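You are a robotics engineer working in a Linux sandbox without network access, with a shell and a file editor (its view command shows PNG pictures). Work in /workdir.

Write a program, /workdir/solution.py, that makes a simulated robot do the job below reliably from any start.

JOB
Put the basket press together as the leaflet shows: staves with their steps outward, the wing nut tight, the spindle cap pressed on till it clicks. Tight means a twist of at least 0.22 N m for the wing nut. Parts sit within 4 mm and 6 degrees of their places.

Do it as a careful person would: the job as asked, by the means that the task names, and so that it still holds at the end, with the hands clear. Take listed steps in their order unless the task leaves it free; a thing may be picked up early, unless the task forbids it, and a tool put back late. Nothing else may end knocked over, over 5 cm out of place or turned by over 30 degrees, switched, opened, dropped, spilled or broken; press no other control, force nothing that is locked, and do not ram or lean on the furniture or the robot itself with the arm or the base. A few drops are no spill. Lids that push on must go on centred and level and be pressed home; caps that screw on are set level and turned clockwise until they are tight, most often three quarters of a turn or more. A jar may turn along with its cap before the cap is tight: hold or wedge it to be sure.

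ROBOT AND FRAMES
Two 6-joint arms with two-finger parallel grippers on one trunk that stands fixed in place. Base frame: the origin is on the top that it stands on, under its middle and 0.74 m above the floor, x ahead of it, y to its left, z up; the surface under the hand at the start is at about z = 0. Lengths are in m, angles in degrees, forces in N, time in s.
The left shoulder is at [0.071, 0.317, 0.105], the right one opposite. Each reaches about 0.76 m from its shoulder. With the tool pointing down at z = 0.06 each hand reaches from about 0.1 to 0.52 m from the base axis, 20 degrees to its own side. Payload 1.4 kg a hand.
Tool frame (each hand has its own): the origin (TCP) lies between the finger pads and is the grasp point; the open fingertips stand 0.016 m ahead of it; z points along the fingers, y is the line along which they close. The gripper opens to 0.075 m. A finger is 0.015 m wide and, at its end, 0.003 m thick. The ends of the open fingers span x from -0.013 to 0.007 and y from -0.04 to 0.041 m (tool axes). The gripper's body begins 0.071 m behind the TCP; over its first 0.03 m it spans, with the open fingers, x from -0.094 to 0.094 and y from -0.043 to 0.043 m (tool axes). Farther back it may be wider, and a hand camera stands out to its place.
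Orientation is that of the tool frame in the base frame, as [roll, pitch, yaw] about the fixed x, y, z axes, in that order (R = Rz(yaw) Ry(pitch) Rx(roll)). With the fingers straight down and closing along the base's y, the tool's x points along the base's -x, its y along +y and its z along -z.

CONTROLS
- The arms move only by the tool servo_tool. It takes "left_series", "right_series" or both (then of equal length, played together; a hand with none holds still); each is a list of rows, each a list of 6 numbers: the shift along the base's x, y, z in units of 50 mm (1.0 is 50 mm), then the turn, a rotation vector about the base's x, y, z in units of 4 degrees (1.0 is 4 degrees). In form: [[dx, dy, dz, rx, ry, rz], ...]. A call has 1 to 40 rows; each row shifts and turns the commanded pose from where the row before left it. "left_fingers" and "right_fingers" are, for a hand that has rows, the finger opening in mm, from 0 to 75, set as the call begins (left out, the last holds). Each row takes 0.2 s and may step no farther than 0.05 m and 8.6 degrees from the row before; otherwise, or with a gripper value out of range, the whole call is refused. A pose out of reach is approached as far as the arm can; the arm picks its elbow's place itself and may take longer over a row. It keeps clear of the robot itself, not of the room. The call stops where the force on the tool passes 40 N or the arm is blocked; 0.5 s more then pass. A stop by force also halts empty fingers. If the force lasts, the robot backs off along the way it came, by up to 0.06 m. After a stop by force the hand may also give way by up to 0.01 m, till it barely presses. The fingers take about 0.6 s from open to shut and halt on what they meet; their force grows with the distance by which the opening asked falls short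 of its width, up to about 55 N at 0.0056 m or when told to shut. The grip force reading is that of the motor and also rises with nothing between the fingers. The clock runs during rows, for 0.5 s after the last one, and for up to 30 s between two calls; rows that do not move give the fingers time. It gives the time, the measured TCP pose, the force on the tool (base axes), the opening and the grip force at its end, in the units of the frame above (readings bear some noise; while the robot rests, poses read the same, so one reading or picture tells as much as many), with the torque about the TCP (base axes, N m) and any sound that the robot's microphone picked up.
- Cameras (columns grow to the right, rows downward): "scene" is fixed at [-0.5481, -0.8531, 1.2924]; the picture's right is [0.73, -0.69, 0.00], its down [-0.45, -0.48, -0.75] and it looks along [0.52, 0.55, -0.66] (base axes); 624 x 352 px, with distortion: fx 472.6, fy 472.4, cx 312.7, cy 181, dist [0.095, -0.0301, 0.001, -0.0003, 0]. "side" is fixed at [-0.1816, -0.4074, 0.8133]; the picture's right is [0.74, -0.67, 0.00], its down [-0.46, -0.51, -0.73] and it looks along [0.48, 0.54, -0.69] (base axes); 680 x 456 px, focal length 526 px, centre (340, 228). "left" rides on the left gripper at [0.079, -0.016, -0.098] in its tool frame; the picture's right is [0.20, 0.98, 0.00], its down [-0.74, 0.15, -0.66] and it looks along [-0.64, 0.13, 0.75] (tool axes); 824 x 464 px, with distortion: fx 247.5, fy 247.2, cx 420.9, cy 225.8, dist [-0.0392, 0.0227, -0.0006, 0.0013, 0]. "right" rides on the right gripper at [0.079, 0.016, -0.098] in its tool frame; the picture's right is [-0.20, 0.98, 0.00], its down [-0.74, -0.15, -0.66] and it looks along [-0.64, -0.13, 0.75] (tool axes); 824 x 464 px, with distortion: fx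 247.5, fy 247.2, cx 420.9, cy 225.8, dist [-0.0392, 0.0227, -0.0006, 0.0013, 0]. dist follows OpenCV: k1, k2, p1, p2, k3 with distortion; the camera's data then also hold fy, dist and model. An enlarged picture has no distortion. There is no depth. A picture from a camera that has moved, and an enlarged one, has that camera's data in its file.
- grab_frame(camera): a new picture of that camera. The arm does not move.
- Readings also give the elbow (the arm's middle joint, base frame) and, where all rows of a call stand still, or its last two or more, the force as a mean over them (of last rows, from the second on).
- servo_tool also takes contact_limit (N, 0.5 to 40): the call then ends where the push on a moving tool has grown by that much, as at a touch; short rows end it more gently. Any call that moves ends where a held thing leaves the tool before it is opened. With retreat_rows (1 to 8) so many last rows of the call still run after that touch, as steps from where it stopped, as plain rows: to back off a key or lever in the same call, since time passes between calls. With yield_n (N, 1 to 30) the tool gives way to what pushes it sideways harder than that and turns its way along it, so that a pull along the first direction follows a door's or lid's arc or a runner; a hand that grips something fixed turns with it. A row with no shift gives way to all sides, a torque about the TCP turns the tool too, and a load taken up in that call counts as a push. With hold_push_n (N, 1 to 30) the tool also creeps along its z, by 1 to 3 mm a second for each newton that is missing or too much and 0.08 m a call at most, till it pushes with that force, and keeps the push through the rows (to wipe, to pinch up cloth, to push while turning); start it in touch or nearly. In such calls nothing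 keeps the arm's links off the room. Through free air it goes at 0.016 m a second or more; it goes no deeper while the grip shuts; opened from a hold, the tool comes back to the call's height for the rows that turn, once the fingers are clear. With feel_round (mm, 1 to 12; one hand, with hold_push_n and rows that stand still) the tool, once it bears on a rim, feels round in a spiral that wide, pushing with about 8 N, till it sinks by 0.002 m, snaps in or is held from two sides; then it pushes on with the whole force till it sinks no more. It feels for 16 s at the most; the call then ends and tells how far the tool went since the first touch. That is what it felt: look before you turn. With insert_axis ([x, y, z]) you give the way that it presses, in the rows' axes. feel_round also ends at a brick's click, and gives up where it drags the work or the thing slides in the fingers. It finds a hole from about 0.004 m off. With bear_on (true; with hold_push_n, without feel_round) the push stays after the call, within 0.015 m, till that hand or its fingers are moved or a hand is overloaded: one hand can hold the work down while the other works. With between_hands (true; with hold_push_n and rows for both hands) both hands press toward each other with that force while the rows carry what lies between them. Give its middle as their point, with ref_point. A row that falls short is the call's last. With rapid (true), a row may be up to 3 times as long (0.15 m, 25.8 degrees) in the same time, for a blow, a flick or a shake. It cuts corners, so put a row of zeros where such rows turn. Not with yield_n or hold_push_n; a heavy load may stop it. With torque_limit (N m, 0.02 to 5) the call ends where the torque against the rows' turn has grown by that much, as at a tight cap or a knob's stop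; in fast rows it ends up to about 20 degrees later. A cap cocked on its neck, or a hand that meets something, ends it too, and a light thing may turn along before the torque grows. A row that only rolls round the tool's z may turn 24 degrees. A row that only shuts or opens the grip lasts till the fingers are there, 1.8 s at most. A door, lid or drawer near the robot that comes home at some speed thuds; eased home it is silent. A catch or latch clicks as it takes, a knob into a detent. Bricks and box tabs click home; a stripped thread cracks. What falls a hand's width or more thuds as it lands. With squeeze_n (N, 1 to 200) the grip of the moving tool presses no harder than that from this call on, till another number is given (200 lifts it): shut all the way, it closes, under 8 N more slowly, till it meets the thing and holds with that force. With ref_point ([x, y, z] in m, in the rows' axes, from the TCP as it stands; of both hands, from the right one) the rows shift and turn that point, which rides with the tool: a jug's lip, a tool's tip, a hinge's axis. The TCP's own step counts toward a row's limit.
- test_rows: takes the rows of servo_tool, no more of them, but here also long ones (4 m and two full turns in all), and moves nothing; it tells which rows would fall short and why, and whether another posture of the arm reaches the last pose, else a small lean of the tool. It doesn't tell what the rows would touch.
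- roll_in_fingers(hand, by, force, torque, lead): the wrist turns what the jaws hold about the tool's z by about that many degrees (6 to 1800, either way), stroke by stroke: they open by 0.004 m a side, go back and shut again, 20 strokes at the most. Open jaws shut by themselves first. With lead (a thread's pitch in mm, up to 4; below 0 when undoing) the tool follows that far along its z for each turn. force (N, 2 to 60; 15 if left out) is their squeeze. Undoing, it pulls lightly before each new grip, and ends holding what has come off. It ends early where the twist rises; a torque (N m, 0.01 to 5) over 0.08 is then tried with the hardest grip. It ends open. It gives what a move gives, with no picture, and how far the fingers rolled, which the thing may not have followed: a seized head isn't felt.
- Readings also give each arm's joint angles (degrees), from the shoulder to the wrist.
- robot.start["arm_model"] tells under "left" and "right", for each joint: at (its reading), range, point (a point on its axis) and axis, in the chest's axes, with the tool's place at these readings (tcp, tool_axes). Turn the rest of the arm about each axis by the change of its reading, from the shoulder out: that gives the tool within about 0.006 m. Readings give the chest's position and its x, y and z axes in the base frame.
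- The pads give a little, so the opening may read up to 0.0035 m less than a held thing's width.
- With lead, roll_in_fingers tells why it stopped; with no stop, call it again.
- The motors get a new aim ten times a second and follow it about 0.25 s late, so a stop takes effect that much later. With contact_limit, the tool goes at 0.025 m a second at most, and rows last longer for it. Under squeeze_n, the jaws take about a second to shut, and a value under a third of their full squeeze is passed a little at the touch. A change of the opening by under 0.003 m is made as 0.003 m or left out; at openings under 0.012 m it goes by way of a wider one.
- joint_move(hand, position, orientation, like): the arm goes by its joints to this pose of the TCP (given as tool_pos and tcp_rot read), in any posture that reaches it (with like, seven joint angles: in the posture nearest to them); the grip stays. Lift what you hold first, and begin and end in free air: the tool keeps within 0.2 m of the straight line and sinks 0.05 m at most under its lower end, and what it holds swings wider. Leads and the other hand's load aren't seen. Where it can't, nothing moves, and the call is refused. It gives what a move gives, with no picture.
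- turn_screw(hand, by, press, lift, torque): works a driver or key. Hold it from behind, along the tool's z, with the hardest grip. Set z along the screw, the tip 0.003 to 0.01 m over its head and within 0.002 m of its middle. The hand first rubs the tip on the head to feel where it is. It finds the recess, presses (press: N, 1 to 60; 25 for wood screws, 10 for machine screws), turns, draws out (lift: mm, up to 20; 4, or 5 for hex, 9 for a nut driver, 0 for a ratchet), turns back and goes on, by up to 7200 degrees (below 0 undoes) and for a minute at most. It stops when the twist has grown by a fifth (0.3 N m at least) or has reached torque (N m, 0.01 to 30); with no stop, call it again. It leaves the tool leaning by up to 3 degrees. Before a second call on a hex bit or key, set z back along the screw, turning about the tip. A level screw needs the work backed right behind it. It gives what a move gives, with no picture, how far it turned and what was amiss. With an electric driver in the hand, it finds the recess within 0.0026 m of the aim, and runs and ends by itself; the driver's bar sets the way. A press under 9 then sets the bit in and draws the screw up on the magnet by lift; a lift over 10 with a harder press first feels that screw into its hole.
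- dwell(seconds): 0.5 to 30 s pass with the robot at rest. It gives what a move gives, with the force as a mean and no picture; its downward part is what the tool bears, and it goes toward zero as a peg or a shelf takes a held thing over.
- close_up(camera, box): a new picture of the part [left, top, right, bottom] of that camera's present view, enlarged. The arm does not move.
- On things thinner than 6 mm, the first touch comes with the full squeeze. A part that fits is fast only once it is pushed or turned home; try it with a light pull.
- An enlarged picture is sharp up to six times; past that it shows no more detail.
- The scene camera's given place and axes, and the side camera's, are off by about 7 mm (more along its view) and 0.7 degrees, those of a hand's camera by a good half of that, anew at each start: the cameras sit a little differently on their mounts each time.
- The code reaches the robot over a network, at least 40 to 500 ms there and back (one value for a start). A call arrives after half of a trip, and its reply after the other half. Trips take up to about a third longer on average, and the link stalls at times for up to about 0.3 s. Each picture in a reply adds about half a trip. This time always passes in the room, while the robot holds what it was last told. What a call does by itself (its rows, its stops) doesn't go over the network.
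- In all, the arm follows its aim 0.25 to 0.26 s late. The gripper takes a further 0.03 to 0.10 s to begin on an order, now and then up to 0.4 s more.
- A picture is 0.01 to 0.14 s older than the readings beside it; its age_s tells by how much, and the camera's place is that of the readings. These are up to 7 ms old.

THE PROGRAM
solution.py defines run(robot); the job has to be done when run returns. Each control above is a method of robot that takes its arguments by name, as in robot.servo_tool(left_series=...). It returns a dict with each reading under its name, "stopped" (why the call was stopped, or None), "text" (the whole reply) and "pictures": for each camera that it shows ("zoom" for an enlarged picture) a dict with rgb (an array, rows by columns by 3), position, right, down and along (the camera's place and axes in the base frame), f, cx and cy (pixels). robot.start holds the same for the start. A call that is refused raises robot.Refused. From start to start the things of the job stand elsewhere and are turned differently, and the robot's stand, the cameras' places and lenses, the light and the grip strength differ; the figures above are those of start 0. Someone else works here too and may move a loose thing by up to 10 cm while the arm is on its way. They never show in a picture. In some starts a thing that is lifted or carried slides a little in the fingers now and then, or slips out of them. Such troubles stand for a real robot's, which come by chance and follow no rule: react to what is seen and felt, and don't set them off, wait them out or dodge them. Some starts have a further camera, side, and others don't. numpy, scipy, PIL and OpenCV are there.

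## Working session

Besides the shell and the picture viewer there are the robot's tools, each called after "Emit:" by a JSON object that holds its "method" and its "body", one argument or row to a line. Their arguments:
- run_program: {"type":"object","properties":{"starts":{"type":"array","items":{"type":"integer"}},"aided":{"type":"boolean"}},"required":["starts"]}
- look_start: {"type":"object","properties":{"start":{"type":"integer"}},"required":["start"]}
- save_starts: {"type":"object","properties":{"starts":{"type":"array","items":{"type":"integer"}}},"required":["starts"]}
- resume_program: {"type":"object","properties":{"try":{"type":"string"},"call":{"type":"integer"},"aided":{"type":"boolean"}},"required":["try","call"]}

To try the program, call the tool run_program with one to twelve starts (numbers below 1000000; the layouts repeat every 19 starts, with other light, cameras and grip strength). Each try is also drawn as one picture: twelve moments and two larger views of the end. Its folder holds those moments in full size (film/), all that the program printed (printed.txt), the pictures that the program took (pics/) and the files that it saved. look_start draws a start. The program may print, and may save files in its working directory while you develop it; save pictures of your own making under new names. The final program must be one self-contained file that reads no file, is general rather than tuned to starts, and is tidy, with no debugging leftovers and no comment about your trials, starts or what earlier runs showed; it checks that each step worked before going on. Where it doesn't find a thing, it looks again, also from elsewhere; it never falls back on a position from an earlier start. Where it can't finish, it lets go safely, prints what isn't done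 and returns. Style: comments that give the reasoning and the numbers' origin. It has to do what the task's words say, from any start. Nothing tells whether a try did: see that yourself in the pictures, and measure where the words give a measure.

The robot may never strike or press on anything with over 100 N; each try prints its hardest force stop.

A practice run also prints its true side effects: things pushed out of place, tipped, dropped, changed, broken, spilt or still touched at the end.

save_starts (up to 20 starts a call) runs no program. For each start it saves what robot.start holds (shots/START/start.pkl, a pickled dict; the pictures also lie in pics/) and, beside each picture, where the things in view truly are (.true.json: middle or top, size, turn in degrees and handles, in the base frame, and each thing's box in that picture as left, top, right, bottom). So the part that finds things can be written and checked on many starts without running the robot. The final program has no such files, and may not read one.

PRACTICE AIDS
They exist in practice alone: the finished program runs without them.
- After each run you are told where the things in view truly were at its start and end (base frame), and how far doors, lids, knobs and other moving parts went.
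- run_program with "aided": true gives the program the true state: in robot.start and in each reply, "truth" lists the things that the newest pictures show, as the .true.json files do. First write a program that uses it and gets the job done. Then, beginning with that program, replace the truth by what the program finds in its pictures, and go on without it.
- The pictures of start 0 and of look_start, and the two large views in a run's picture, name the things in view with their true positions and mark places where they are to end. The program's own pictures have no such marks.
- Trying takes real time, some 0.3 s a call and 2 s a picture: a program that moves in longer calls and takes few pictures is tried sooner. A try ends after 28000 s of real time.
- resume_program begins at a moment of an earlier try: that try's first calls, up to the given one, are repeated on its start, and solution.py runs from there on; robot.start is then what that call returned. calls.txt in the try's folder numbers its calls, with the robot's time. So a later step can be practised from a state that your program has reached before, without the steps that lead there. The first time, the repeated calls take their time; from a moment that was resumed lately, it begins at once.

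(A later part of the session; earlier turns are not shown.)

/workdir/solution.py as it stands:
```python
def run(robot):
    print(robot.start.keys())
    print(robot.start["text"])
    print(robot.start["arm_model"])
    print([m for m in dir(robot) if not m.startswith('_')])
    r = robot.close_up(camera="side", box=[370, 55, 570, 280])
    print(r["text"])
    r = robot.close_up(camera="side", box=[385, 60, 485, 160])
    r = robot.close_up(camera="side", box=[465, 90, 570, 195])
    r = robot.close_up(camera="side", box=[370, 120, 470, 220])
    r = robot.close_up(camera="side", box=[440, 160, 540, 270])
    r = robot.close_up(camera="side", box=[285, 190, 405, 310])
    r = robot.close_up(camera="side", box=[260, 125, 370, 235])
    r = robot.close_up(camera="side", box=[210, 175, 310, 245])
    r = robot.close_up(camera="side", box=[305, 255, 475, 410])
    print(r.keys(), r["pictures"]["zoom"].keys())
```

View /workdir/runs/002_start0/pics/001_zoom.png

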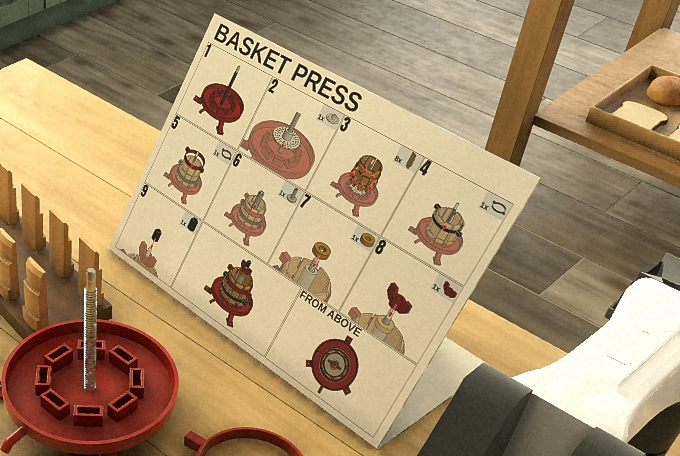

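View /workdir/runs/002_start0/pics/002_zoom.png

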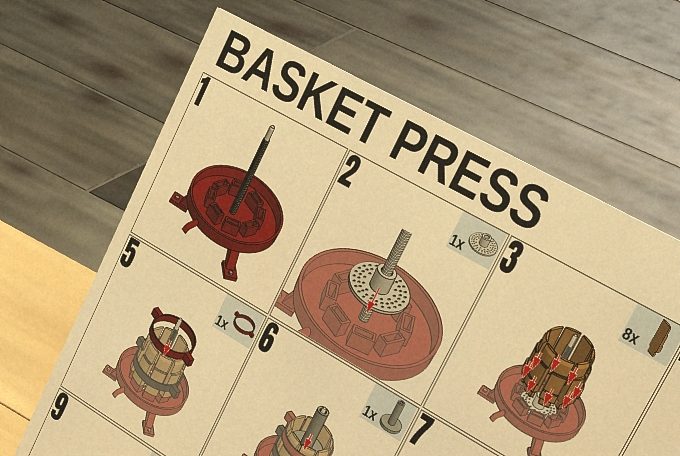

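View /workdir/runs/002_start0/pics/003_zoom.png

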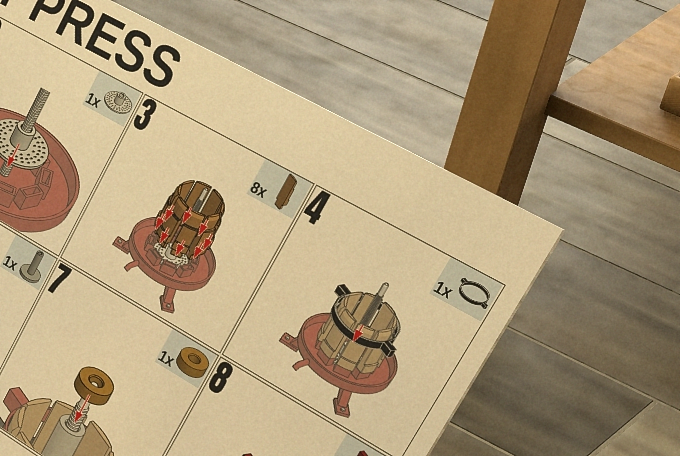

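View /workdir/runs/002_start0/pics/004_zoom.png

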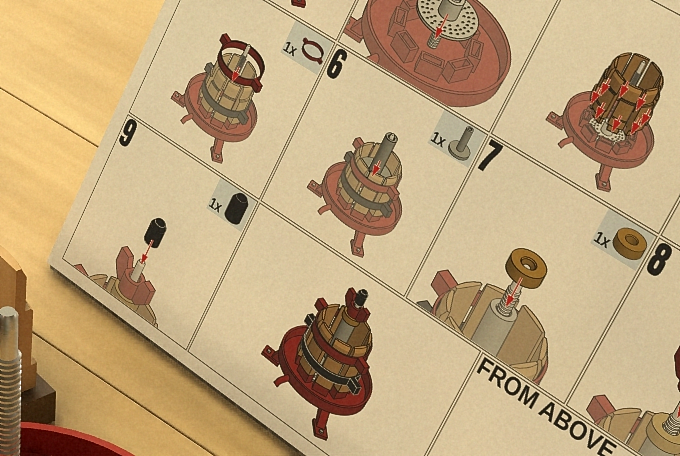

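View /workdir/runs/002_start0/pics/005_zoom.png

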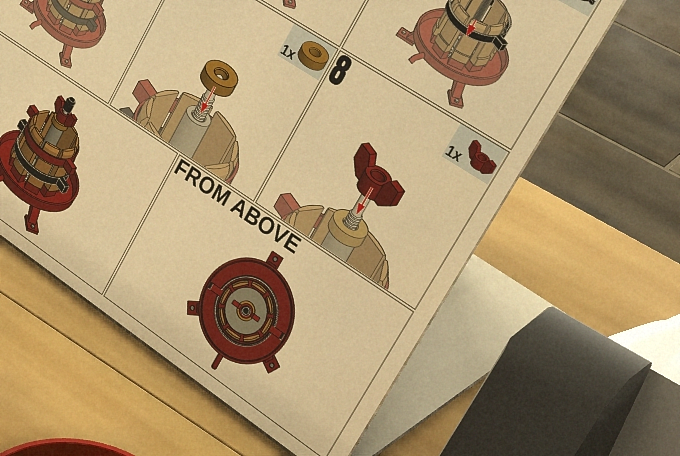

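View /workdir/runs/002_start0/pics/006_zoom.png

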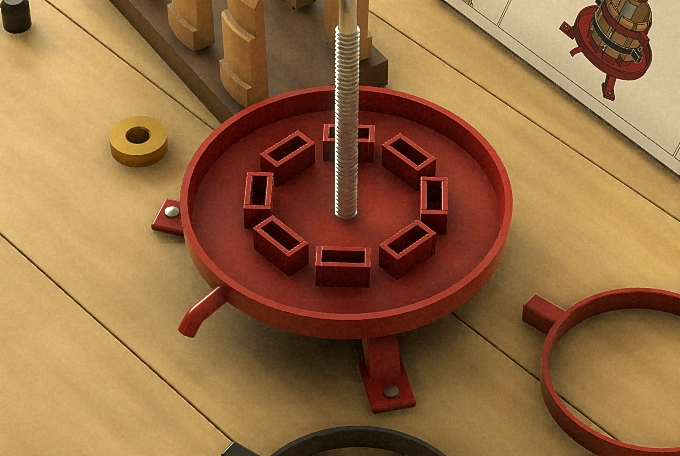

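View /workdir/runs/002_start0/pics/007_zoom.png

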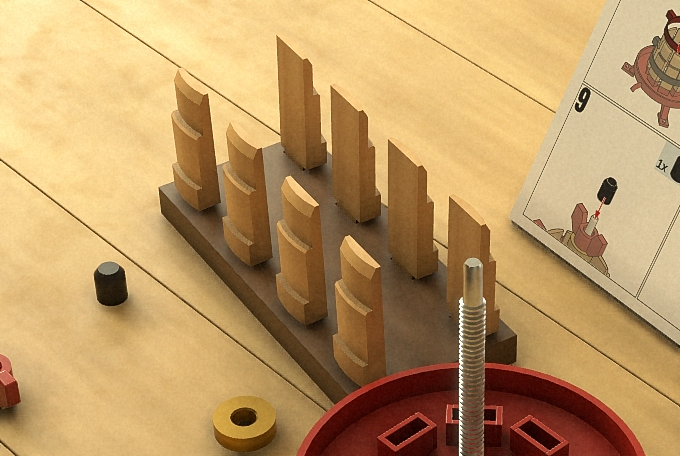

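View /workdir/runs/002_start0/pics/008_zoom.png

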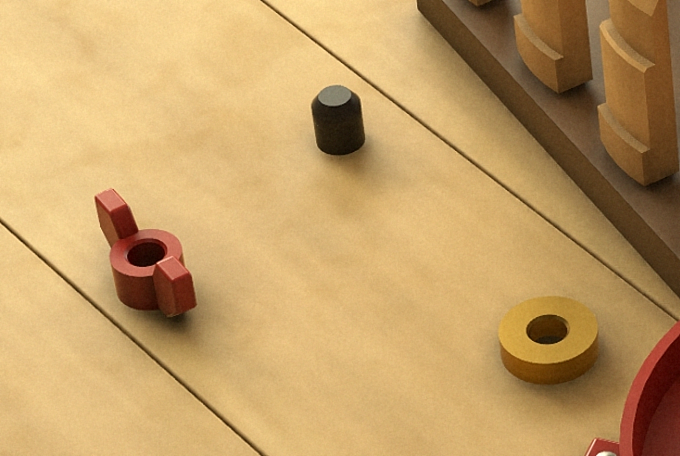

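View /workdir/runs/002_start0/pics/009_zoom.png

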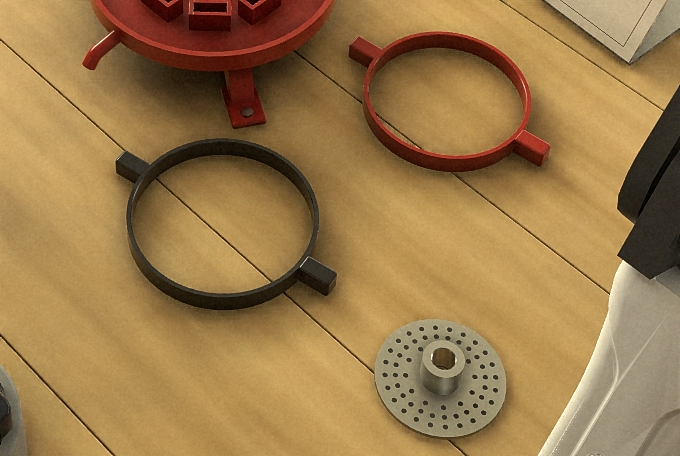

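```bash
cd /workdir; cat > lay.py <<'EOF'
import pickle, json, glob, numpy as np, cv2
ims=[];ims2=[]
for s in range(19):
    try: st=pickle.load(open(f'shots/{s}/start.pkl','rb'))
    except Exception as e: continue
    things={}
    for f in glob.glob(f'shots/{s}/pics/*.true.json'):
        for t in json.load(open(f))['things']:
            things[(t['name'],tuple(t['centre']))]=t
    print('---',s,list(st['pictures'].keys()), st['left_tool_pos'], st['right_tool_pos'], st['chest position'])
    print('   cam', {k:(np.round(p['position'],2).tolist(),p['rgb'].shape,p['f']) for k,p in st['pictures'].items()})
    for k,t in sorted(things.items()):
        print('   ',t['name'],t['centre'],t['size'],t['yaw'])
    im=st['pictures']['scene']['rgb'][:,:,::-1].copy()
    im=cv2.resize(im,(624,352))
    cv2.putText(im,str(s),(5,25),0,1,(0,255,255),2)
    ims.append(im)
    im=st['pictures']['side']['rgb'][:,:,::-1].copy() if 'side' in st['pictures'] else np.zeros((456,680,3),np.uint8)
    im=cv2.resize(im,(680,456))
    cv2.putText(im,str(s),(5,25),0,1,(0,255,255),2)
    ims2.append(im)
for n,I in (('scene',ims),('side',ims2)):
  for j in range(2):
    cv2.imwrite(f'pics/{n}_{j}.png',np.vstack([np.hstack(I[9*j+3*i:9*j+3*i+3]) for i in range(3)]))
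EOF
python3 lay.py
```

```text
--- 0 ['scene', 'right', 'left', 'side'] [0.1686, 0.5396, 0.1477] [0.3979, -0.2956, 0.1189] [-0.0003, -0.0001, 0.105]
   cam {'scene': ([-0.55, -0.85, 1.29], (352, 624, 3), 472.6), 'right': ([0.32, -0.28, 0.22], (464, 824, 3), 247.5), 'left': ([0.09, 0.52, 0.25], (464, 824, 3), 247.5), 'side': ([-0.18, -0.41, 0.81], (456, 680, 3), 525.7)}
    beech stave [0.384, 0.276, 0.053] [0.031, 0.016, 0.095] 80.0
    beech stave [0.394, 0.337, 0.053] [0.031, 0.016, 0.095] 80.0
    beech stave [0.405, 0.399, 0.053] [0.031, 0.016, 0.095] 80.0
    beech stave [0.415, 0.46, 0.053] [0.031, 0.016, 0.095] 80.0
    beech stave [0.46, 0.264, 0.053] [0.031, 0.016, 0.095] -100.0
    beech stave [0.47, 0.325, 0.053] [0.031, 0.016, 0.095] -100.0
    beech stave [0.48, 0.386, 0.053] [0.031, 0.016, 0.095] -100.0
    beech stave [0.491, 0.447, 0.053] [0.031, 0.016, 0.095] -100.0
    drain plate [0.245, -0.156, 0.011] [0.073, 0.073, 0.022] -74.0
    narrow hoop [0.404, -0.023, 0.007] [0.154, 0.11, 0.014] -82.0
    press plate [0.478, -0.221, 0.044] [0.077, 0.077, 0.088] -120.0
    spindle cap [0.337, 0.44, 0.011] [0.018, 0.018, 0.021] -69.0
    tea light [0.41, -0.59, 0.028] [0.038, 0.038, 0.015] 114.0
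    thrust collar [0.322, 0.299, 0.005] [0.033, 0.033, 0.01] -67.0
    wide hoop [0.225, 0.007, 0.007] [0.163, 0.119, 0.014] -78.0
    wing nut [0.24, 0.42, 0.013] [0.058, 0.024, 0.025] -96.0
--- 1 ['scene', 'right', 'left', 'side'] [0.1869, 0.6246, 0.1114] [0.3976, -0.2951, 0.1195] [0.0001, -0.0, 0.1049]
   cam {'scene': ([-0.36, -0.56, 1.1], (352, 624, 3), 472.6), 'right': ([0.32, -0.28, 0.22], (464, 824, 3), 247.5), 'left': ([0.11, 0.61, 0.21], (464, 824, 3), 247.5), 'side': ([0.92, 0.19, 0.93], (456, 680, 3), 531.7)}
    beech stave [0.316, 0.374, 0.053] [0.031, 0.016, 0.095] 84.0
    beech stave [0.322, 0.436, 0.053] [0.031, 0.016, 0.095] 84.0
    beech stave [0.329, 0.498, 0.053] [0.031, 0.016, 0.095] 84.0
    beech stave [0.335, 0.559, 0.053] [0.031, 0.016, 0.095] 84.0
    beech stave [0.392, 0.366, 0.053] [0.031, 0.016, 0.095] -96.0
    beech stave [0.399, 0.428, 0.053] [0.031, 0.016, 0.095] -96.0
    beech stave [0.405, 0.49, 0.053] [0.031, 0.016, 0.095] -96.0
    beech stave [0.412, 0.551, 0.053] [0.031, 0.016, 0.095] -96.0
    drain plate [0.246, -0.188, 0.011] [0.073, 0.073, 0.022] -89.0
    narrow hoop [0.416, 0.005, 0.007] [0.154, 0.11, 0.014] -111.0
    press plate [0.387, -0.268, 0.044] [0.077, 0.077, 0.088] -109.0
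    spindle cap [0.132, 0.461, 0.011] [0.018, 0.018, 0.021] -59.0
    stave holder [0.364, 0.463, 0.01] [0.23, 0.104, 0.02] -96.0
    thrust collar [0.185, 0.211, 0.005] [0.033, 0.033, 0.01] -54.0
    wide hoop [0.232, 0.025, 0.007] [0.163, 0.119, 0.014] -110.0
    wing nut [0.196, 0.33, 0.013] [0.058, 0.024, 0.025] -121.0
--- 2 ['scene', 'right', 'left', 'side'] [0.176, 0.535, 0.12] [0.3969, -0.2955, 0.119] [0.0, 0.0, 0.1051]
   cam {'scene': ([-0.16, -0.29, 0.95], (352, 624, 3), 351.2), 'right': ([0.32, -0.28, 0.22], (464, 824, 3), 247.5), 'left': ([0.1, 0.52, 0.22], (464, 824, 3), 247.5), 'side': ([-0.14, 1.1, 1.53], (456, 680, 3), 626.4)}
    beech stave [0.387, 0.28, 0.053] [0.031, 0.016, 0.095] 89.0
    beech stave [0.388, 0.342, 0.053] [0.031, 0.016, 0.095] 89.0
    beech stave [0.39, 0.404, 0.053] [0.031, 0.016, 0.095] 89.0
    beech stave [0.391, 0.466, 0.053] [0.031, 0.016, 0.095] 89.0
    beech stave [0.463, 0.278, 0.053] [0.031, 0.016, 0.095] -91.0
    beech stave [0.465, 0.34, 0.053] [0.031, 0.016, 0.095] -91.0
    beech stave [0.466, 0.402, 0.053] [0.031, 0.016, 0.095] -91.0
    beech stave [0.468, 0.464, 0.053] [0.031, 0.016, 0.095] -91.0
    drain plate [0.245, -0.253, 0.011] [0.073, 0.073, 0.022] -66.0
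    narrow hoop [0.417, -0.025, 0.007] [0.154, 0.11, 0.014] -91.0
    press plate [0.428, -0.22, 0.044] [0.077, 0.077, 0.088] -115.0
    spindle cap [0.263, 0.532, 0.011] [0.018, 0.018, 0.021] -104.0
    tea light [0.41, -0.59, 0.028] [0.038, 0.038, 0.015] 114.0
    thrust collar [0.221, 0.23, 0.005] [0.033, 0.033, 0.01] -115.0
    wide hoop [0.192, -0.017, 0.007] [0.163, 0.119, 0.014] -60.0
    wing nut [0.234, 0.402, 0.013] [0.058, 0.024, 0.025] -65.0
--- 3 ['scene', 'right', 'left', 'side'] [0.1883, 0.6295, 0.1103] [0.3969, -0.2952, 0.1193] [0.0001, 0.0001, 0.1049]
   cam {'scene': ([-0.32, -0.8, 0.85], (352, 624, 3), 472.6), 'right': ([0.32, -0.28, 0.22], (464, 824, 3), 247.5), 'left': ([0.11, 0.61, 0.21], (464, 824, 3), 247.5), 'side': ([-0.12, 0.69, 0.91], (456, 680, 3), 470.7)}
    beech stave [0.387, 0.44, 0.053] [0.031, 0.016, 0.095] 104.0
    beech stave [0.402, 0.38, 0.053] [0.031, 0.016, 0.095] 104.0
    beech stave [0.417, 0.32, 0.053] [0.031, 0.016, 0.095] 104.0
    beech stave [0.432, 0.26, 0.053] [0.031, 0.016, 0.095] 104.0
    beech stave [0.462, 0.459, 0.053] [0.031, 0.016, 0.095] -76.0
    beech stave [0.477, 0.398, 0.053] [0.031, 0.016, 0.095] -76.0
    beech stave [0.491, 0.338, 0.053] [0.031, 0.016, 0.095] -76.0
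    beech stave [0.506, 0.278, 0.053] [0.031, 0.016, 0.095] -76.0
    drain plate [0.21, -0.143, 0.011] [0.073, 0.073, 0.022] -97.0
    narrow hoop [0.483, -0.076, 0.007] [0.154, 0.11, 0.014] -103.0
    press plate [0.422, -0.238, 0.044] [0.077, 0.077, 0.088] -100.0
    spindle cap [0.164, 0.401, 0.011] [0.018, 0.018, 0.021] -79.0
    tea light [0.41, -0.59, 0.028] [0.038, 0.038, 0.015] 114.0
    thrust collar [0.236, 0.326, 0.005] [0.033, 0.033, 0.01] -106.0
    wide hoop [0.216, 0.024, 0.007] [0.163, 0.119, 0.014] -68.0
    wing nut [0.146, 0.322, 0.013] [0.058, 0.024, 0.025] -86.0
--- 4 ['scene', 'right', 'left', 'side'] [0.1882, 0.6291, 0.1149] [0.3953, -0.2953, 0.121] [0.0, -0.0, 0.1051]
   cam {'scene': ([-0.36, 0.66, 0.76], (352, 624, 3), 408.9), 'right': ([0.32, -0.28, 0.22], (464, 824, 3), 247.5), 'left': ([0.11, 0.61, 0.21], (464, 824, 3), 247.5), 'side': ([-0.26, -1.62, 1.45], (456, 680, 3), 626.4)}
    beech stave [0.378, 0.505, 0.053] [0.031, 0.016, 0.095] 97.0
    beech stave [0.385, 0.444, 0.053] [0.031, 0.016, 0.095] 97.0
    beech stave [0.393, 0.382, 0.053] [0.031, 0.016, 0.095] 97.0
    beech stave [0.401, 0.321, 0.053] [0.031, 0.016, 0.095] 97.0
    beech stave [0.454, 0.515, 0.053] [0.031, 0.016, 0.095] -83.0
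    beech stave [0.462, 0.453, 0.053] [0.031, 0.016, 0.095] -83.0
    beech stave [0.469, 0.392, 0.053] [0.031, 0.016, 0.095] -83.0
    beech stave [0.476, 0.33, 0.054] [0.031, 0.016, 0.095] -83.0
    drain plate [0.281, -0.267, 0.011] [0.073, 0.073, 0.022] -61.0
    narrow hoop [0.408, -0.018, 0.007] [0.154, 0.11, 0.014] -57.0
    press plate [0.454, -0.232, 0.044] [0.077, 0.077, 0.088] -80.0
    spindle cap [0.303, 0.432, 0.011] [0.018, 0.018, 0.021] -81.0
    tea light [0.41, -0.59, 0.028] [0.038, 0.038, 0.015] 114.0
    thrust collar [0.272, 0.365, 0.005] [0.033, 0.033, 0.01] -55.0
    wide hoop [0.217, 0.047, 0.007] [0.163, 0.119, 0.014] -74.0
    wing nut [0.158, 0.354, 0.013] [0.058, 0.024, 0.025] -108.0
--- 5 ['scene', 'right', 'left', 'side'] [0.1889, 0.6289, 0.1126] [0.3967, -0.2954, 0.119] [0.0001, 0.0001, 0.105]
   cam {'scene': ([-0.52, -0.57, 1.03], (352, 624, 3), 472.6), 'right': ([0.32, -0.28, 0.22], (464, 824, 3), 247.5), 'left': ([0.11, 0.61, 0.21], (464, 824, 3), 247.5), 'side': ([-0.31, -1.09, 1.27], (456, 680, 3), 626.4)}
    beech stave [0.326, 0.456, 0.053] [0.031, 0.016, 0.095] 101.0
    beech stave [0.338, 0.395, 0.053] [0.031, 0.016, 0.095] 101.0
    beech stave [0.349, 0.334, 0.053] [0.031, 0.016, 0.095] 101.0
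    beech stave [0.361, 0.273, 0.053] [0.031, 0.016, 0.095] 101.0
    beech stave [0.402, 0.47, 0.053] [0.031, 0.016, 0.095] -79.0
    beech stave [0.413, 0.409, 0.053] [0.031, 0.016, 0.095] -79.0
    beech stave [0.424, 0.348, 0.053] [0.031, 0.016, 0.095] -79.0
    beech stave [0.436, 0.288, 0.053] [0.031, 0.016, 0.095] -79.0
    drain plate [0.244, -0.221, 0.011] [0.073, 0.073, 0.022] -77.0
    narrow hoop [0.381, -0.057, 0.007] [0.154, 0.11, 0.014] -117.0
    press plate [0.416, -0.264, 0.044] [0.077, 0.077, 0.088] -106.0
    spindle cap [0.323, 0.539, 0.011] [0.018, 0.018, 0.021] -78.0
    tea light [0.41, -0.59, 0.028] [0.038, 0.038, 0.015] 114.0
    thrust collar [0.259, 0.332, 0.005] [0.033, 0.033, 0.01] -99.0
    wide hoop [0.162, 0.012, 0.007] [0.163, 0.119, 0.014] -104.0
    wing nut [0.198, 0.398, 0.013] [0.058, 0.024, 0.025] -81.0
--- 6 ['scene', 'right', 'left', 'side'] [0.1647, 0.5391, 0.1246] [0.3971, -0.2952, 0.1192] [0.0, 0.0, 0.105]
   cam {'scene': ([-0.26, -0.64, 1.13], (352, 624, 3), 472.6), 'right': ([0.32, -0.28, 0.22], (464, 824, 3), 247.5), 'left': ([0.09, 0.52, 0.22], (464, 824, 3), 247.5), 'side': ([0.67, 0.78, 0.71], (456, 680, 3), 488.0)}
    beech stave [0.39, 0.282, 0.053] [0.031, 0.016, 0.095] 82.0
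    beech stave [0.398, 0.343, 0.053] [0.031, 0.016, 0.095] 82.0
    beech stave [0.407, 0.405, 0.053] [0.031, 0.016, 0.095] 82.0
    beech stave [0.416, 0.466, 0.053] [0.031, 0.016, 0.095] 82.0
    beech stave [0.466, 0.271, 0.053] [0.031, 0.016, 0.095] -98.0
    beech stave [0.474, 0.333, 0.053] [0.031, 0.016, 0.095] -98.0
    beech stave [0.483, 0.394, 0.053] [0.031, 0.016, 0.095] -98.0
    beech stave [0.491, 0.456, 0.053] [0.031, 0.016, 0.095] -98.0
    drain plate [0.159, -0.215, 0.011] [0.073, 0.073, 0.022] -98.0
    narrow hoop [0.395, -0.014, 0.007] [0.154, 0.11, 0.014] -82.0
    press plate [0.441, -0.225, 0.044] [0.077, 0.077, 0.088] -69.0
    spindle cap [0.185, 0.43, 0.011] [0.018, 0.018, 0.021] -53.0
    tea light [0.41, -0.59, 0.028] [0.038, 0.038, 0.015] 114.0
    thrust collar [0.327, 0.378, 0.005] [0.033, 0.033, 0.01] -75.0
    wide hoop [0.181, -0.066, 0.007] [0.163, 0.119, 0.014] -89.0
    wing nut [0.19, 0.346, 0.013] [0.058, 0.024, 0.025] -117.0
--- 7 ['scene', 'right', 'left', 'side'] [0.1898, 0.629, 0.1179] [0.3972, -0.2952, 0.1196] [0.0, 0.0001, 0.1049]
   cam {'scene': ([-0.24, -0.74, 1.04], (352, 624, 3), 472.6), 'right': ([0.32, -0.28, 0.22], (464, 824, 3), 247.5), 'left': ([0.11, 0.61, 0.22], (464, 824, 3), 247.5), 'side': ([0.93, 0.39, 0.82], (456, 680, 3), 540.0)}
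    beech stave [0.334, 0.269, 0.053] [0.031, 0.016, 0.095] 89.0
    beech stave [0.335, 0.331, 0.053] [0.031, 0.016, 0.095] 89.0
    beech stave [0.337, 0.393, 0.053] [0.031, 0.016, 0.095] 89.0
    beech stave [0.337, 0.455, 0.053] [0.031, 0.016, 0.095] 89.0
    beech stave [0.411, 0.268, 0.053] [0.031, 0.016, 0.095] -91.0
    beech stave [0.412, 0.33, 0.053] [0.031, 0.016, 0.095] -91.0
    beech stave [0.413, 0.392, 0.053] [0.031, 0.016, 0.095] -91.0
    beech stave [0.415, 0.454, 0.053] [0.031, 0.016, 0.095] -91.0
    drain plate [0.139, -0.143, 0.011] [0.073, 0.073, 0.022] -100.0
    narrow hoop [0.412, -0.01, 0.007] [0.154, 0.11, 0.014] -101.0
    press plate [0.357, -0.239, 0.044] [0.077, 0.077, 0.088] -92.0
    spindle cap [0.375, 0.528, 0.011] [0.018, 0.018, 0.021] -52.0
    tea light [0.41, -0.59, 0.028] [0.038, 0.038, 0.015] 114.0
    thrust collar [0.122, 0.225, 0.005] [0.033, 0.033, 0.01] -50.0
    wide hoop [0.24, 0.003, 0.007] [0.163, 0.119, 0.014] -94.0
    wing nut [0.152, 0.293, 0.013] [0.058, 0.024, 0.025] -92.0
--- 8 ['scene', 'right', 'left', 'side'] [0.188, 0.6289, 0.1089] [0.396, -0.2952, 0.1197] [-0.0001, -0.0, 0.105]
   cam {'scene': ([-0.1, -0.29, 0.97], (352, 624, 3), 366.9), 'right': ([0.32, -0.28, 0.22], (464, 824, 3), 247.5), 'left': ([0.11, 0.61, 0.21], (464, 824, 3), 247.5), 'side': ([-0.23, 1.1, 1.55], (456, 680, 3), 626.4)}
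    beech stave [0.342, 0.382, 0.053] [0.031, 0.016, 0.095] 73.0
    beech stave [0.36, 0.441, 0.053] [0.031, 0.016, 0.095] 73.0
    beech stave [0.377, 0.501, 0.053] [0.031, 0.016, 0.095] 73.0
    beech stave [0.395, 0.56, 0.053] [0.031, 0.016, 0.095] 73.0
    beech stave [0.415, 0.36, 0.053] [0.031, 0.016, 0.095] -107.0
    beech stave [0.433, 0.42, 0.053] [0.031, 0.016, 0.095] -107.0
    beech stave [0.451, 0.479, 0.053] [0.031, 0.016, 0.095] -107.0
    beech stave [0.468, 0.538, 0.053] [0.031, 0.016, 0.095] -107.0
    drain plate [0.305, -0.211, 0.011] [0.073, 0.073, 0.022] -69.0
    narrow hoop [0.369, -0.064, 0.007] [0.154, 0.11, 0.014] -89.0
    press plate [0.437, -0.213, 0.044] [0.077, 0.077, 0.088] -65.0
    spindle cap [0.15, 0.492, 0.011] [0.018, 0.018, 0.021] -65.0
    stave holder [0.405, 0.46, 0.01] [0.23, 0.104, 0.02] -107.0
    thrust collar [0.243, 0.333, 0.005] [0.033, 0.033, 0.01] -102.0
    wide hoop [0.227, -0.041, 0.007] [0.163, 0.119, 0.014] -92.0
    wing nut [0.158, 0.275, 0.013] [0.058, 0.024, 0.025] -67.0
--- 9 ['scene', 'right', 'left', 'side'] [0.1878, 0.6245, 0.1194] [0.3957, -0.296, 0.1202] [-0.0, -0.0, 0.1051]
   cam {'scene': ([-0.15, -0.26, 0.97], (352, 624, 3), 424.1), 'right': ([0.32, -0.28, 0.22], (464, 824, 3), 247.5), 'left': ([0.11, 0.61, 0.22], (464, 824, 3), 247.5), 'side': ([-0.66, -0.81, 1.27], (456, 680, 3), 626.4)}
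    beech stave [0.31, 0.371, 0.053] [0.031, 0.016, 0.095] 90.0
    beech stave [0.31, 0.433, 0.053] [0.031, 0.016, 0.095] 90.0
    beech stave [0.31, 0.495, 0.053] [0.031, 0.016, 0.095] 90.0
    beech stave [0.31, 0.557, 0.053] [0.031, 0.016, 0.095] 90.0
    beech stave [0.386, 0.371, 0.053] [0.031, 0.016, 0.095] -90.0
    beech stave [0.387, 0.433, 0.053] [0.031, 0.016, 0.095] -90.0
    beech stave [0.387, 0.495, 0.053] [0.031, 0.016, 0.095] -90.0
    beech stave [0.387, 0.557, 0.053] [0.031, 0.016, 0.095] -90.0
    drain plate [0.356, -0.211, 0.011] [0.073, 0.073, 0.022] -92.0
    narrow hoop [0.425, -0.007, 0.007] [0.154, 0.11, 0.014] -55.0
    press plate [0.511, -0.208, 0.044] [0.077, 0.077, 0.088] -86.0
    spindle cap [0.228, 0.477, 0.011] [0.018, 0.018, 0.021] -93.0
    stave holder [0.348, 0.464, 0.01] [0.23, 0.104, 0.02] -90.0
    thrust collar [0.198, 0.18, 0.005] [0.033, 0.033, 0.01] -94.0
    wide hoop [0.198, 0.02, 0.007] [0.163, 0.119, 0.014] -76.0
    wing nut [0.186, 0.309, 0.013] [0.058, 0.024, 0.025] -76.0
--- 10 ['scene', 'right', 'left', 'side'] [0.2055, 0.6231, 0.1105] [0.3972, -0.2957, 0.119] [-0.0001, 0.0001, 0.1049]
   cam {'scene': ([0.06, 0.84, 0.83], (352, 624, 3), 333.1), 'right': ([0.32, -0.28, 0.22], (464, 824, 3), 247.5), 'left': ([0.13, 0.61, 0.21], (464, 824, 3), 247.5), 'side': ([-0.33, -0.98, 1.32], (456, 680, 3), 626.4)}
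    beech stave [0.385, 0.299, 0.054] [0.031, 0.016, 0.095] 66.0
    beech stave [0.409, 0.357, 0.053] [0.031, 0.016, 0.095] 66.0
    beech stave [0.434, 0.413, 0.053] [0.031, 0.016, 0.095] 66.0
    beech stave [0.455, 0.269, 0.053] [0.031, 0.016, 0.095] -114.0
    beech stave [0.459, 0.47, 0.053] [0.031, 0.016, 0.095] 66.0
    beech stave [0.48, 0.326, 0.053] [0.031, 0.016, 0.095] -114.0
    beech stave [0.504, 0.383, 0.053] [0.031, 0.016, 0.095] -114.0
    beech stave [0.529, 0.439, 0.053] [0.031, 0.016, 0.095] -114.0
    drain plate [0.306, -0.219, 0.011] [0.073, 0.073, 0.022] -92.0
    narrow hoop [0.465, -0.067, 0.007] [0.154, 0.11, 0.014] -76.0
    press plate [0.406, -0.214, 0.044] [0.077, 0.077, 0.088] -85.0
    spindle cap [0.161, 0.469, 0.011] [0.018, 0.018, 0.021] -105.0
    tea light [0.41, -0.59, 0.028] [0.038, 0.038, 0.015] 114.0
    thrust collar [0.144, 0.258, 0.005] [0.033, 0.033, 0.01] -65.0
    wide hoop [0.208, 0.003, 0.007] [0.163, 0.119, 0.014] -120.0
    wing nut [0.172, 0.373, 0.013] [0.058, 0.024, 0.025] -90.0
--- 11 ['scene', 'right', 'left', 'side'] [0.1921, 0.6263, 0.1146] [0.3981, -0.2953, 0.1194] [-0.0001, -0.0, 0.105]
   cam {'scene': ([-0.19, -0.4, 0.89], (352, 624, 3), 334.5), 'right': ([0.32, -0.28, 0.22], (464, 824, 3), 247.5), 'left': ([0.11, 0.61, 0.21], (464, 824, 3), 247.5), 'side': ([-0.05, 0.7, 0.99], (456, 680, 3), 456.0)}
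    beech stave [0.399, 0.476, 0.053] [0.031, 0.016, 0.095] 93.0
    beech stave [0.402, 0.414, 0.053] [0.031, 0.016, 0.095] 93.0
    beech stave [0.405, 0.352, 0.053] [0.031, 0.016, 0.095] 93.0
    beech stave [0.408, 0.29, 0.053] [0.031, 0.016, 0.095] 93.0
    beech stave [0.476, 0.48, 0.053] [0.031, 0.016, 0.095] -87.0
    beech stave [0.478, 0.418, 0.053] [0.031, 0.016, 0.095] -87.0
    beech stave [0.481, 0.356, 0.053] [0.031, 0.016, 0.095] -87.0
    beech stave [0.484, 0.294, 0.053] [0.031, 0.016, 0.095] -87.0
    drain plate [0.193, -0.228, 0.011] [0.073, 0.073, 0.022] -101.0
    narrow hoop [0.413, 0.001, 0.007] [0.154, 0.11, 0.014] -82.0
    press plate [0.405, -0.236, 0.044] [0.077, 0.077, 0.088] -112.0
    spindle cap [0.244, 0.437, 0.011] [0.018, 0.018, 0.021] -100.0
    tea light [0.41, -0.59, 0.028] [0.038, 0.038, 0.015] 114.0
    thrust collar [0.157, 0.258, 0.005] [0.033, 0.033, 0.01] -110.0
    wide hoop [0.206, 0.0, 0.007] [0.163, 0.119, 0.014] -111.0
    wing nut [0.172, 0.408, 0.013] [0.058, 0.024, 0.025] -108.0
--- 12 ['scene', 'right', 'left', 'side'] [0.198, 0.623, 0.0909] [0.3961, -0.2957, 0.12] [0.0001, 0.0001, 0.105]
   cam {'scene': ([-0.46, -1.16, 1.03], (352, 624, 3), 472.6), 'right': ([0.32, -0.28, 0.22], (464, 824, 3), 247.5), 'left': ([0.12, 0.61, 0.19], (464, 824, 3), 247.5), 'side': ([-0.15, -0.58, 0.68], (456, 680, 3), 479.8)}
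    beech stave [0.358, 0.317, 0.053] [0.031, 0.016, 0.095] 64.0
    beech stave [0.385, 0.373, 0.053] [0.031, 0.016, 0.095] 64.0
    beech stave [0.411, 0.429, 0.053] [0.031, 0.016, 0.095] 64.0
    beech stave [0.427, 0.284, 0.053] [0.031, 0.016, 0.095] -116.0
    beech stave [0.438, 0.485, 0.053] [0.031, 0.016, 0.095] 64.0
    beech stave [0.454, 0.34, 0.053] [0.031, 0.016, 0.095] -116.0
    beech stave [0.48, 0.396, 0.053] [0.031, 0.016, 0.095] -116.0
    beech stave [0.507, 0.452, 0.053] [0.031, 0.016, 0.095] -116.0
    drain plate [0.267, -0.242, 0.011] [0.073, 0.073, 0.022] -86.0
    narrow hoop [0.427, -0.026, 0.007] [0.154, 0.11, 0.014] -109.0
    press plate [0.469, -0.23, 0.044] [0.077, 0.077, 0.088] -88.0
    spindle cap [0.246, 0.537, 0.011] [0.018, 0.018, 0.021] -81.0
    tea light [0.41, -0.59, 0.028] [0.038, 0.038, 0.015] 114.0
    thrust collar [0.149, 0.192, 0.005] [0.033, 0.033, 0.01] -74.0
    wide hoop [0.165, 0.032, 0.007] [0.163, 0.119, 0.014] -90.0
    wing nut [0.211, 0.441, 0.013] [0.058, 0.024, 0.025] -97.0
--- 14 ['scene', 'right', 'left', 'side'] [0.189, 0.6289, 0.1109] [0.3967, -0.2961, 0.1201] [0.0, -0.0001, 0.105]
   cam {'scene': ([0.07, -0.39, 0.98], (352, 624, 3), 329.4), 'right': ([0.32, -0.28, 0.22], (464, 824, 3), 247.5), 'left': ([0.11, 0.61, 0.21], (464, 824, 3), 247.5), 'side': ([0.68, -0.2, 0.98], (456, 680, 3), 560.0)}
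    beech stave [0.315, 0.402, 0.053] [0.031, 0.016, 0.095] 60.0
    beech stave [0.346, 0.456, 0.053] [0.031, 0.016, 0.095] 60.0
    beech stave [0.377, 0.51, 0.053] [0.031, 0.016, 0.095] 60.0
    beech stave [0.382, 0.364, 0.053] [0.031, 0.016, 0.095] -120.0
    beech stave [0.407, 0.564, 0.053] [0.031, 0.016, 0.095] 60.0
    beech stave [0.413, 0.418, 0.053] [0.031, 0.016, 0.095] -120.0
    beech stave [0.443, 0.472, 0.053] [0.031, 0.016, 0.095] -120.0
    beech stave [0.474, 0.526, 0.053] [0.031, 0.016, 0.095] -120.0
    drain plate [0.148, -0.177, 0.011] [0.073, 0.073, 0.022] -119.0
    narrow hoop [0.431, -0.006, 0.007] [0.154, 0.11, 0.014] -68.0
    press plate [0.393, -0.212, 0.044] [0.077, 0.077, 0.088] -106.0
    spindle cap [0.186, 0.512, 0.011] [0.018, 0.018, 0.021] -96.0
    stave holder [0.395, 0.464, 0.01] [0.23, 0.104, 0.02] -120.0
    thrust collar [0.316, 0.301, 0.005] [0.033, 0.033, 0.01] -64.0
    wide hoop [0.153, 0.043, 0.007] [0.163, 0.119, 0.014] -88.0
    wing nut [0.144, 0.324, 0.013] [0.058, 0.024, 0.025] -102.0
--- 15 ['scene', 'right', 'left', 'side'] [0.1886, 0.6238, 0.1168] [0.394, -0.2953, 0.1218] [-0.0001, 0.0001, 0.1051]
   cam {'scene': ([-0.24, -0.87, 0.88], (352, 624, 3), 472.6), 'right': ([0.32, -0.28, 0.22], (464, 824, 3), 247.5), 'left': ([0.11, 0.61, 0.21], (464, 824, 3), 247.5), 'side': ([0.59, 0.92, 0.71], (456, 680, 3), 501.7)}
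    beech stave [0.371, 0.512, 0.053] [0.031, 0.016, 0.095] 94.0
    beech stave [0.375, 0.45, 0.053] [0.031, 0.016, 0.095] 94.0
    beech stave [0.379, 0.389, 0.053] [0.031, 0.016, 0.095] 94.0
    beech stave [0.383, 0.326, 0.053] [0.031, 0.016, 0.095] 94.0
    beech stave [0.448, 0.517, 0.053] [0.031, 0.016, 0.095] -86.0
    beech stave [0.451, 0.455, 0.054] [0.031, 0.016, 0.095] -86.0
    beech stave [0.455, 0.393, 0.054] [0.031, 0.016, 0.095] -86.0
    beech stave [0.461, 0.331, 0.053] [0.031, 0.016, 0.095] -86.0
    drain plate [0.187, -0.114, 0.011] [0.073, 0.073, 0.022] -87.0
    narrow hoop [0.397, -0.065, 0.007] [0.154, 0.11, 0.014] -81.0
    press plate [0.448, -0.26, 0.044] [0.077, 0.077, 0.088] -84.0
    spindle cap [0.174, 0.422, 0.011] [0.018, 0.018, 0.021] -97.0
    tea light [0.41, -0.59, 0.028] [0.038, 0.038, 0.015] 114.0
    thrust collar [0.15, 0.195, 0.005] [0.033, 0.033, 0.01] -117.0
    wide hoop [0.171, 0.041, 0.007] [0.163, 0.119, 0.014] -87.0
    wing nut [0.317, 0.445, 0.013] [0.058, 0.024, 0.025] -90.0
--- 16 ['scene', 'right', 'left', 'side'] [0.1888, 0.6284, 0.1164] [0.3976, -0.2948, 0.1196] [0.0001, 0.0001, 0.105]
   cam {'scene': ([-0.21, -0.26, 0.97], (352, 624, 3), 390.3), 'right': ([0.32, -0.28, 0.22], (464, 824, 3), 247.5), 'left': ([0.11, 0.61, 0.21], (464, 824, 3), 247.5), 'side': ([-0.31, -1.13, 1.21], (456, 680, 3), 626.4)}
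    beech stave [0.355, 0.355, 0.053] [0.031, 0.016, 0.095] 75.0
    beech stave [0.371, 0.415, 0.053] [0.031, 0.016, 0.095] 75.0
    beech stave [0.387, 0.475, 0.053] [0.031, 0.016, 0.095] 75.0
    beech stave [0.403, 0.535, 0.053] [0.031, 0.016, 0.095] 75.0
    beech stave [0.43, 0.336, 0.053] [0.031, 0.016, 0.095] -105.0
    beech stave [0.445, 0.396, 0.053] [0.031, 0.016, 0.095] -105.0
    beech stave [0.461, 0.456, 0.053] [0.031, 0.016, 0.095] -105.0
    beech stave [0.477, 0.516, 0.053] [0.031, 0.016, 0.095] -105.0
    drain plate [0.237, -0.165, 0.011] [0.073, 0.073, 0.022] -112.0
    narrow hoop [0.424, -0.016, 0.007] [0.154, 0.11, 0.014] -91.0
    press plate [0.466, -0.198, 0.044] [0.077, 0.077, 0.088] -89.0
    spindle cap [0.215, 0.526, 0.011] [0.018, 0.018, 0.021] -102.0
    tea light [0.41, -0.59, 0.028] [0.038, 0.038, 0.015] 114.0
    thrust collar [0.275, 0.33, 0.005] [0.033, 0.033, 0.01] -117.0
    wide hoop [0.171, 0.014, 0.007] [0.163, 0.119, 0.014] -116.0
    wing nut [0.151, 0.315, 0.013] [0.058, 0.024, 0.025] -59.0
--- 17 ['scene', 'right', 'left', 'side'] [0.1863, 0.6257, 0.113] [0.3969, -0.2947, 0.119] [-0.0001, 0.0001, 0.1049]
   cam {'scene': ([-0.14, -0.89, 0.87], (352, 624, 3), 472.6), 'right': ([0.32, -0.28, 0.22], (464, 824, 3), 247.5), 'left': ([0.11, 0.61, 0.21], (464, 824, 3), 247.5), 'side': ([1.0, 0.52, 0.7], (456, 680, 3), 550.1)}
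    beech stave [0.313, 0.491, 0.053] [0.031, 0.016, 0.095] 108.0
    beech stave [0.333, 0.432, 0.053] [0.031, 0.016, 0.095] 108.0
    beech stave [0.352, 0.373, 0.053] [0.031, 0.016, 0.095] 108.0
    beech stave [0.371, 0.314, 0.053] [0.031, 0.016, 0.095] 108.0
    beech stave [0.386, 0.515, 0.053] [0.031, 0.016, 0.095] -72.0
    beech stave [0.406, 0.456, 0.053] [0.031, 0.016, 0.095] -72.0
    beech stave [0.425, 0.397, 0.053] [0.031, 0.016, 0.095] -72.0
    beech stave [0.444, 0.338, 0.053] [0.031, 0.016, 0.095] -72.0
    drain plate [0.312, -0.225, 0.011] [0.073, 0.073, 0.022] -94.0
    narrow hoop [0.418, -0.001, 0.007] [0.154, 0.11, 0.014] -72.0
    press plate [0.454, -0.246, 0.044] [0.077, 0.077, 0.088] -90.0
    spindle cap [0.199, 0.503, 0.011] [0.018, 0.018, 0.021] -98.0
    stave holder [0.379, 0.415, 0.01] [0.23, 0.104, 0.02] -72.0
    thrust collar [0.143, 0.227, 0.005] [0.033, 0.033, 0.01] -56.0
    wide hoop [0.174, -0.004, 0.007] [0.163, 0.119, 0.014] -107.0
    wing nut [0.25, 0.431, 0.013] [0.058, 0.024, 0.025] -103.0
--- 18 ['scene', 'right', 'left', 'side'] [0.1734, 0.5369, 0.1337] [0.3966, -0.2951, 0.1191] [0.0001, 0.0001, 0.105]
   cam {'scene': ([0.03, -0.87, 0.95], (352, 624, 3), 472.6), 'right': ([0.32, -0.28, 0.22], (464, 824, 3), 247.5), 'left': ([0.1, 0.52, 0.23], (464, 824, 3), 247.5), 'side': ([-0.53, -0.96, 1.17], (456, 680, 3), 626.4)}
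    beech stave [0.388, 0.286, 0.053] [0.031, 0.016, 0.095] 88.0
    beech stave [0.39, 0.348, 0.053] [0.031, 0.016, 0.095] 88.0
    beech stave [0.393, 0.41, 0.053] [0.031, 0.016, 0.095] 88.0
    beech stave [0.395, 0.472, 0.053] [0.031, 0.016, 0.095] 88.0
    beech stave [0.465, 0.283, 0.053] [0.031, 0.016, 0.095] -92.0
    beech stave [0.467, 0.345, 0.053] [0.031, 0.016, 0.095] -92.0
    beech stave [0.469, 0.407, 0.053] [0.031, 0.016, 0.095] -92.0
    beech stave [0.472, 0.469, 0.053] [0.031, 0.016, 0.095] -92.0
    drain plate [0.33, -0.231, 0.011] [0.073, 0.073, 0.022] -73.0
    narrow hoop [0.403, -0.039, 0.007] [0.154, 0.11, 0.014] -109.0
    press plate [0.471, -0.235, 0.044] [0.077, 0.077, 0.088] -107.0
    spindle cap [0.163, 0.405, 0.011] [0.018, 0.018, 0.021] -56.0
    tea light [0.41, -0.59, 0.028] [0.038, 0.038, 0.015] 114.0
    thrust collar [0.325, 0.302, 0.005] [0.033, 0.033, 0.01] -62.0
    wide hoop [0.229, 0.024, 0.007] [0.163, 0.119, 0.014] -92.0
    wing nut [0.33, 0.461, 0.013] [0.058, 0.024, 0.025] -122.0
```

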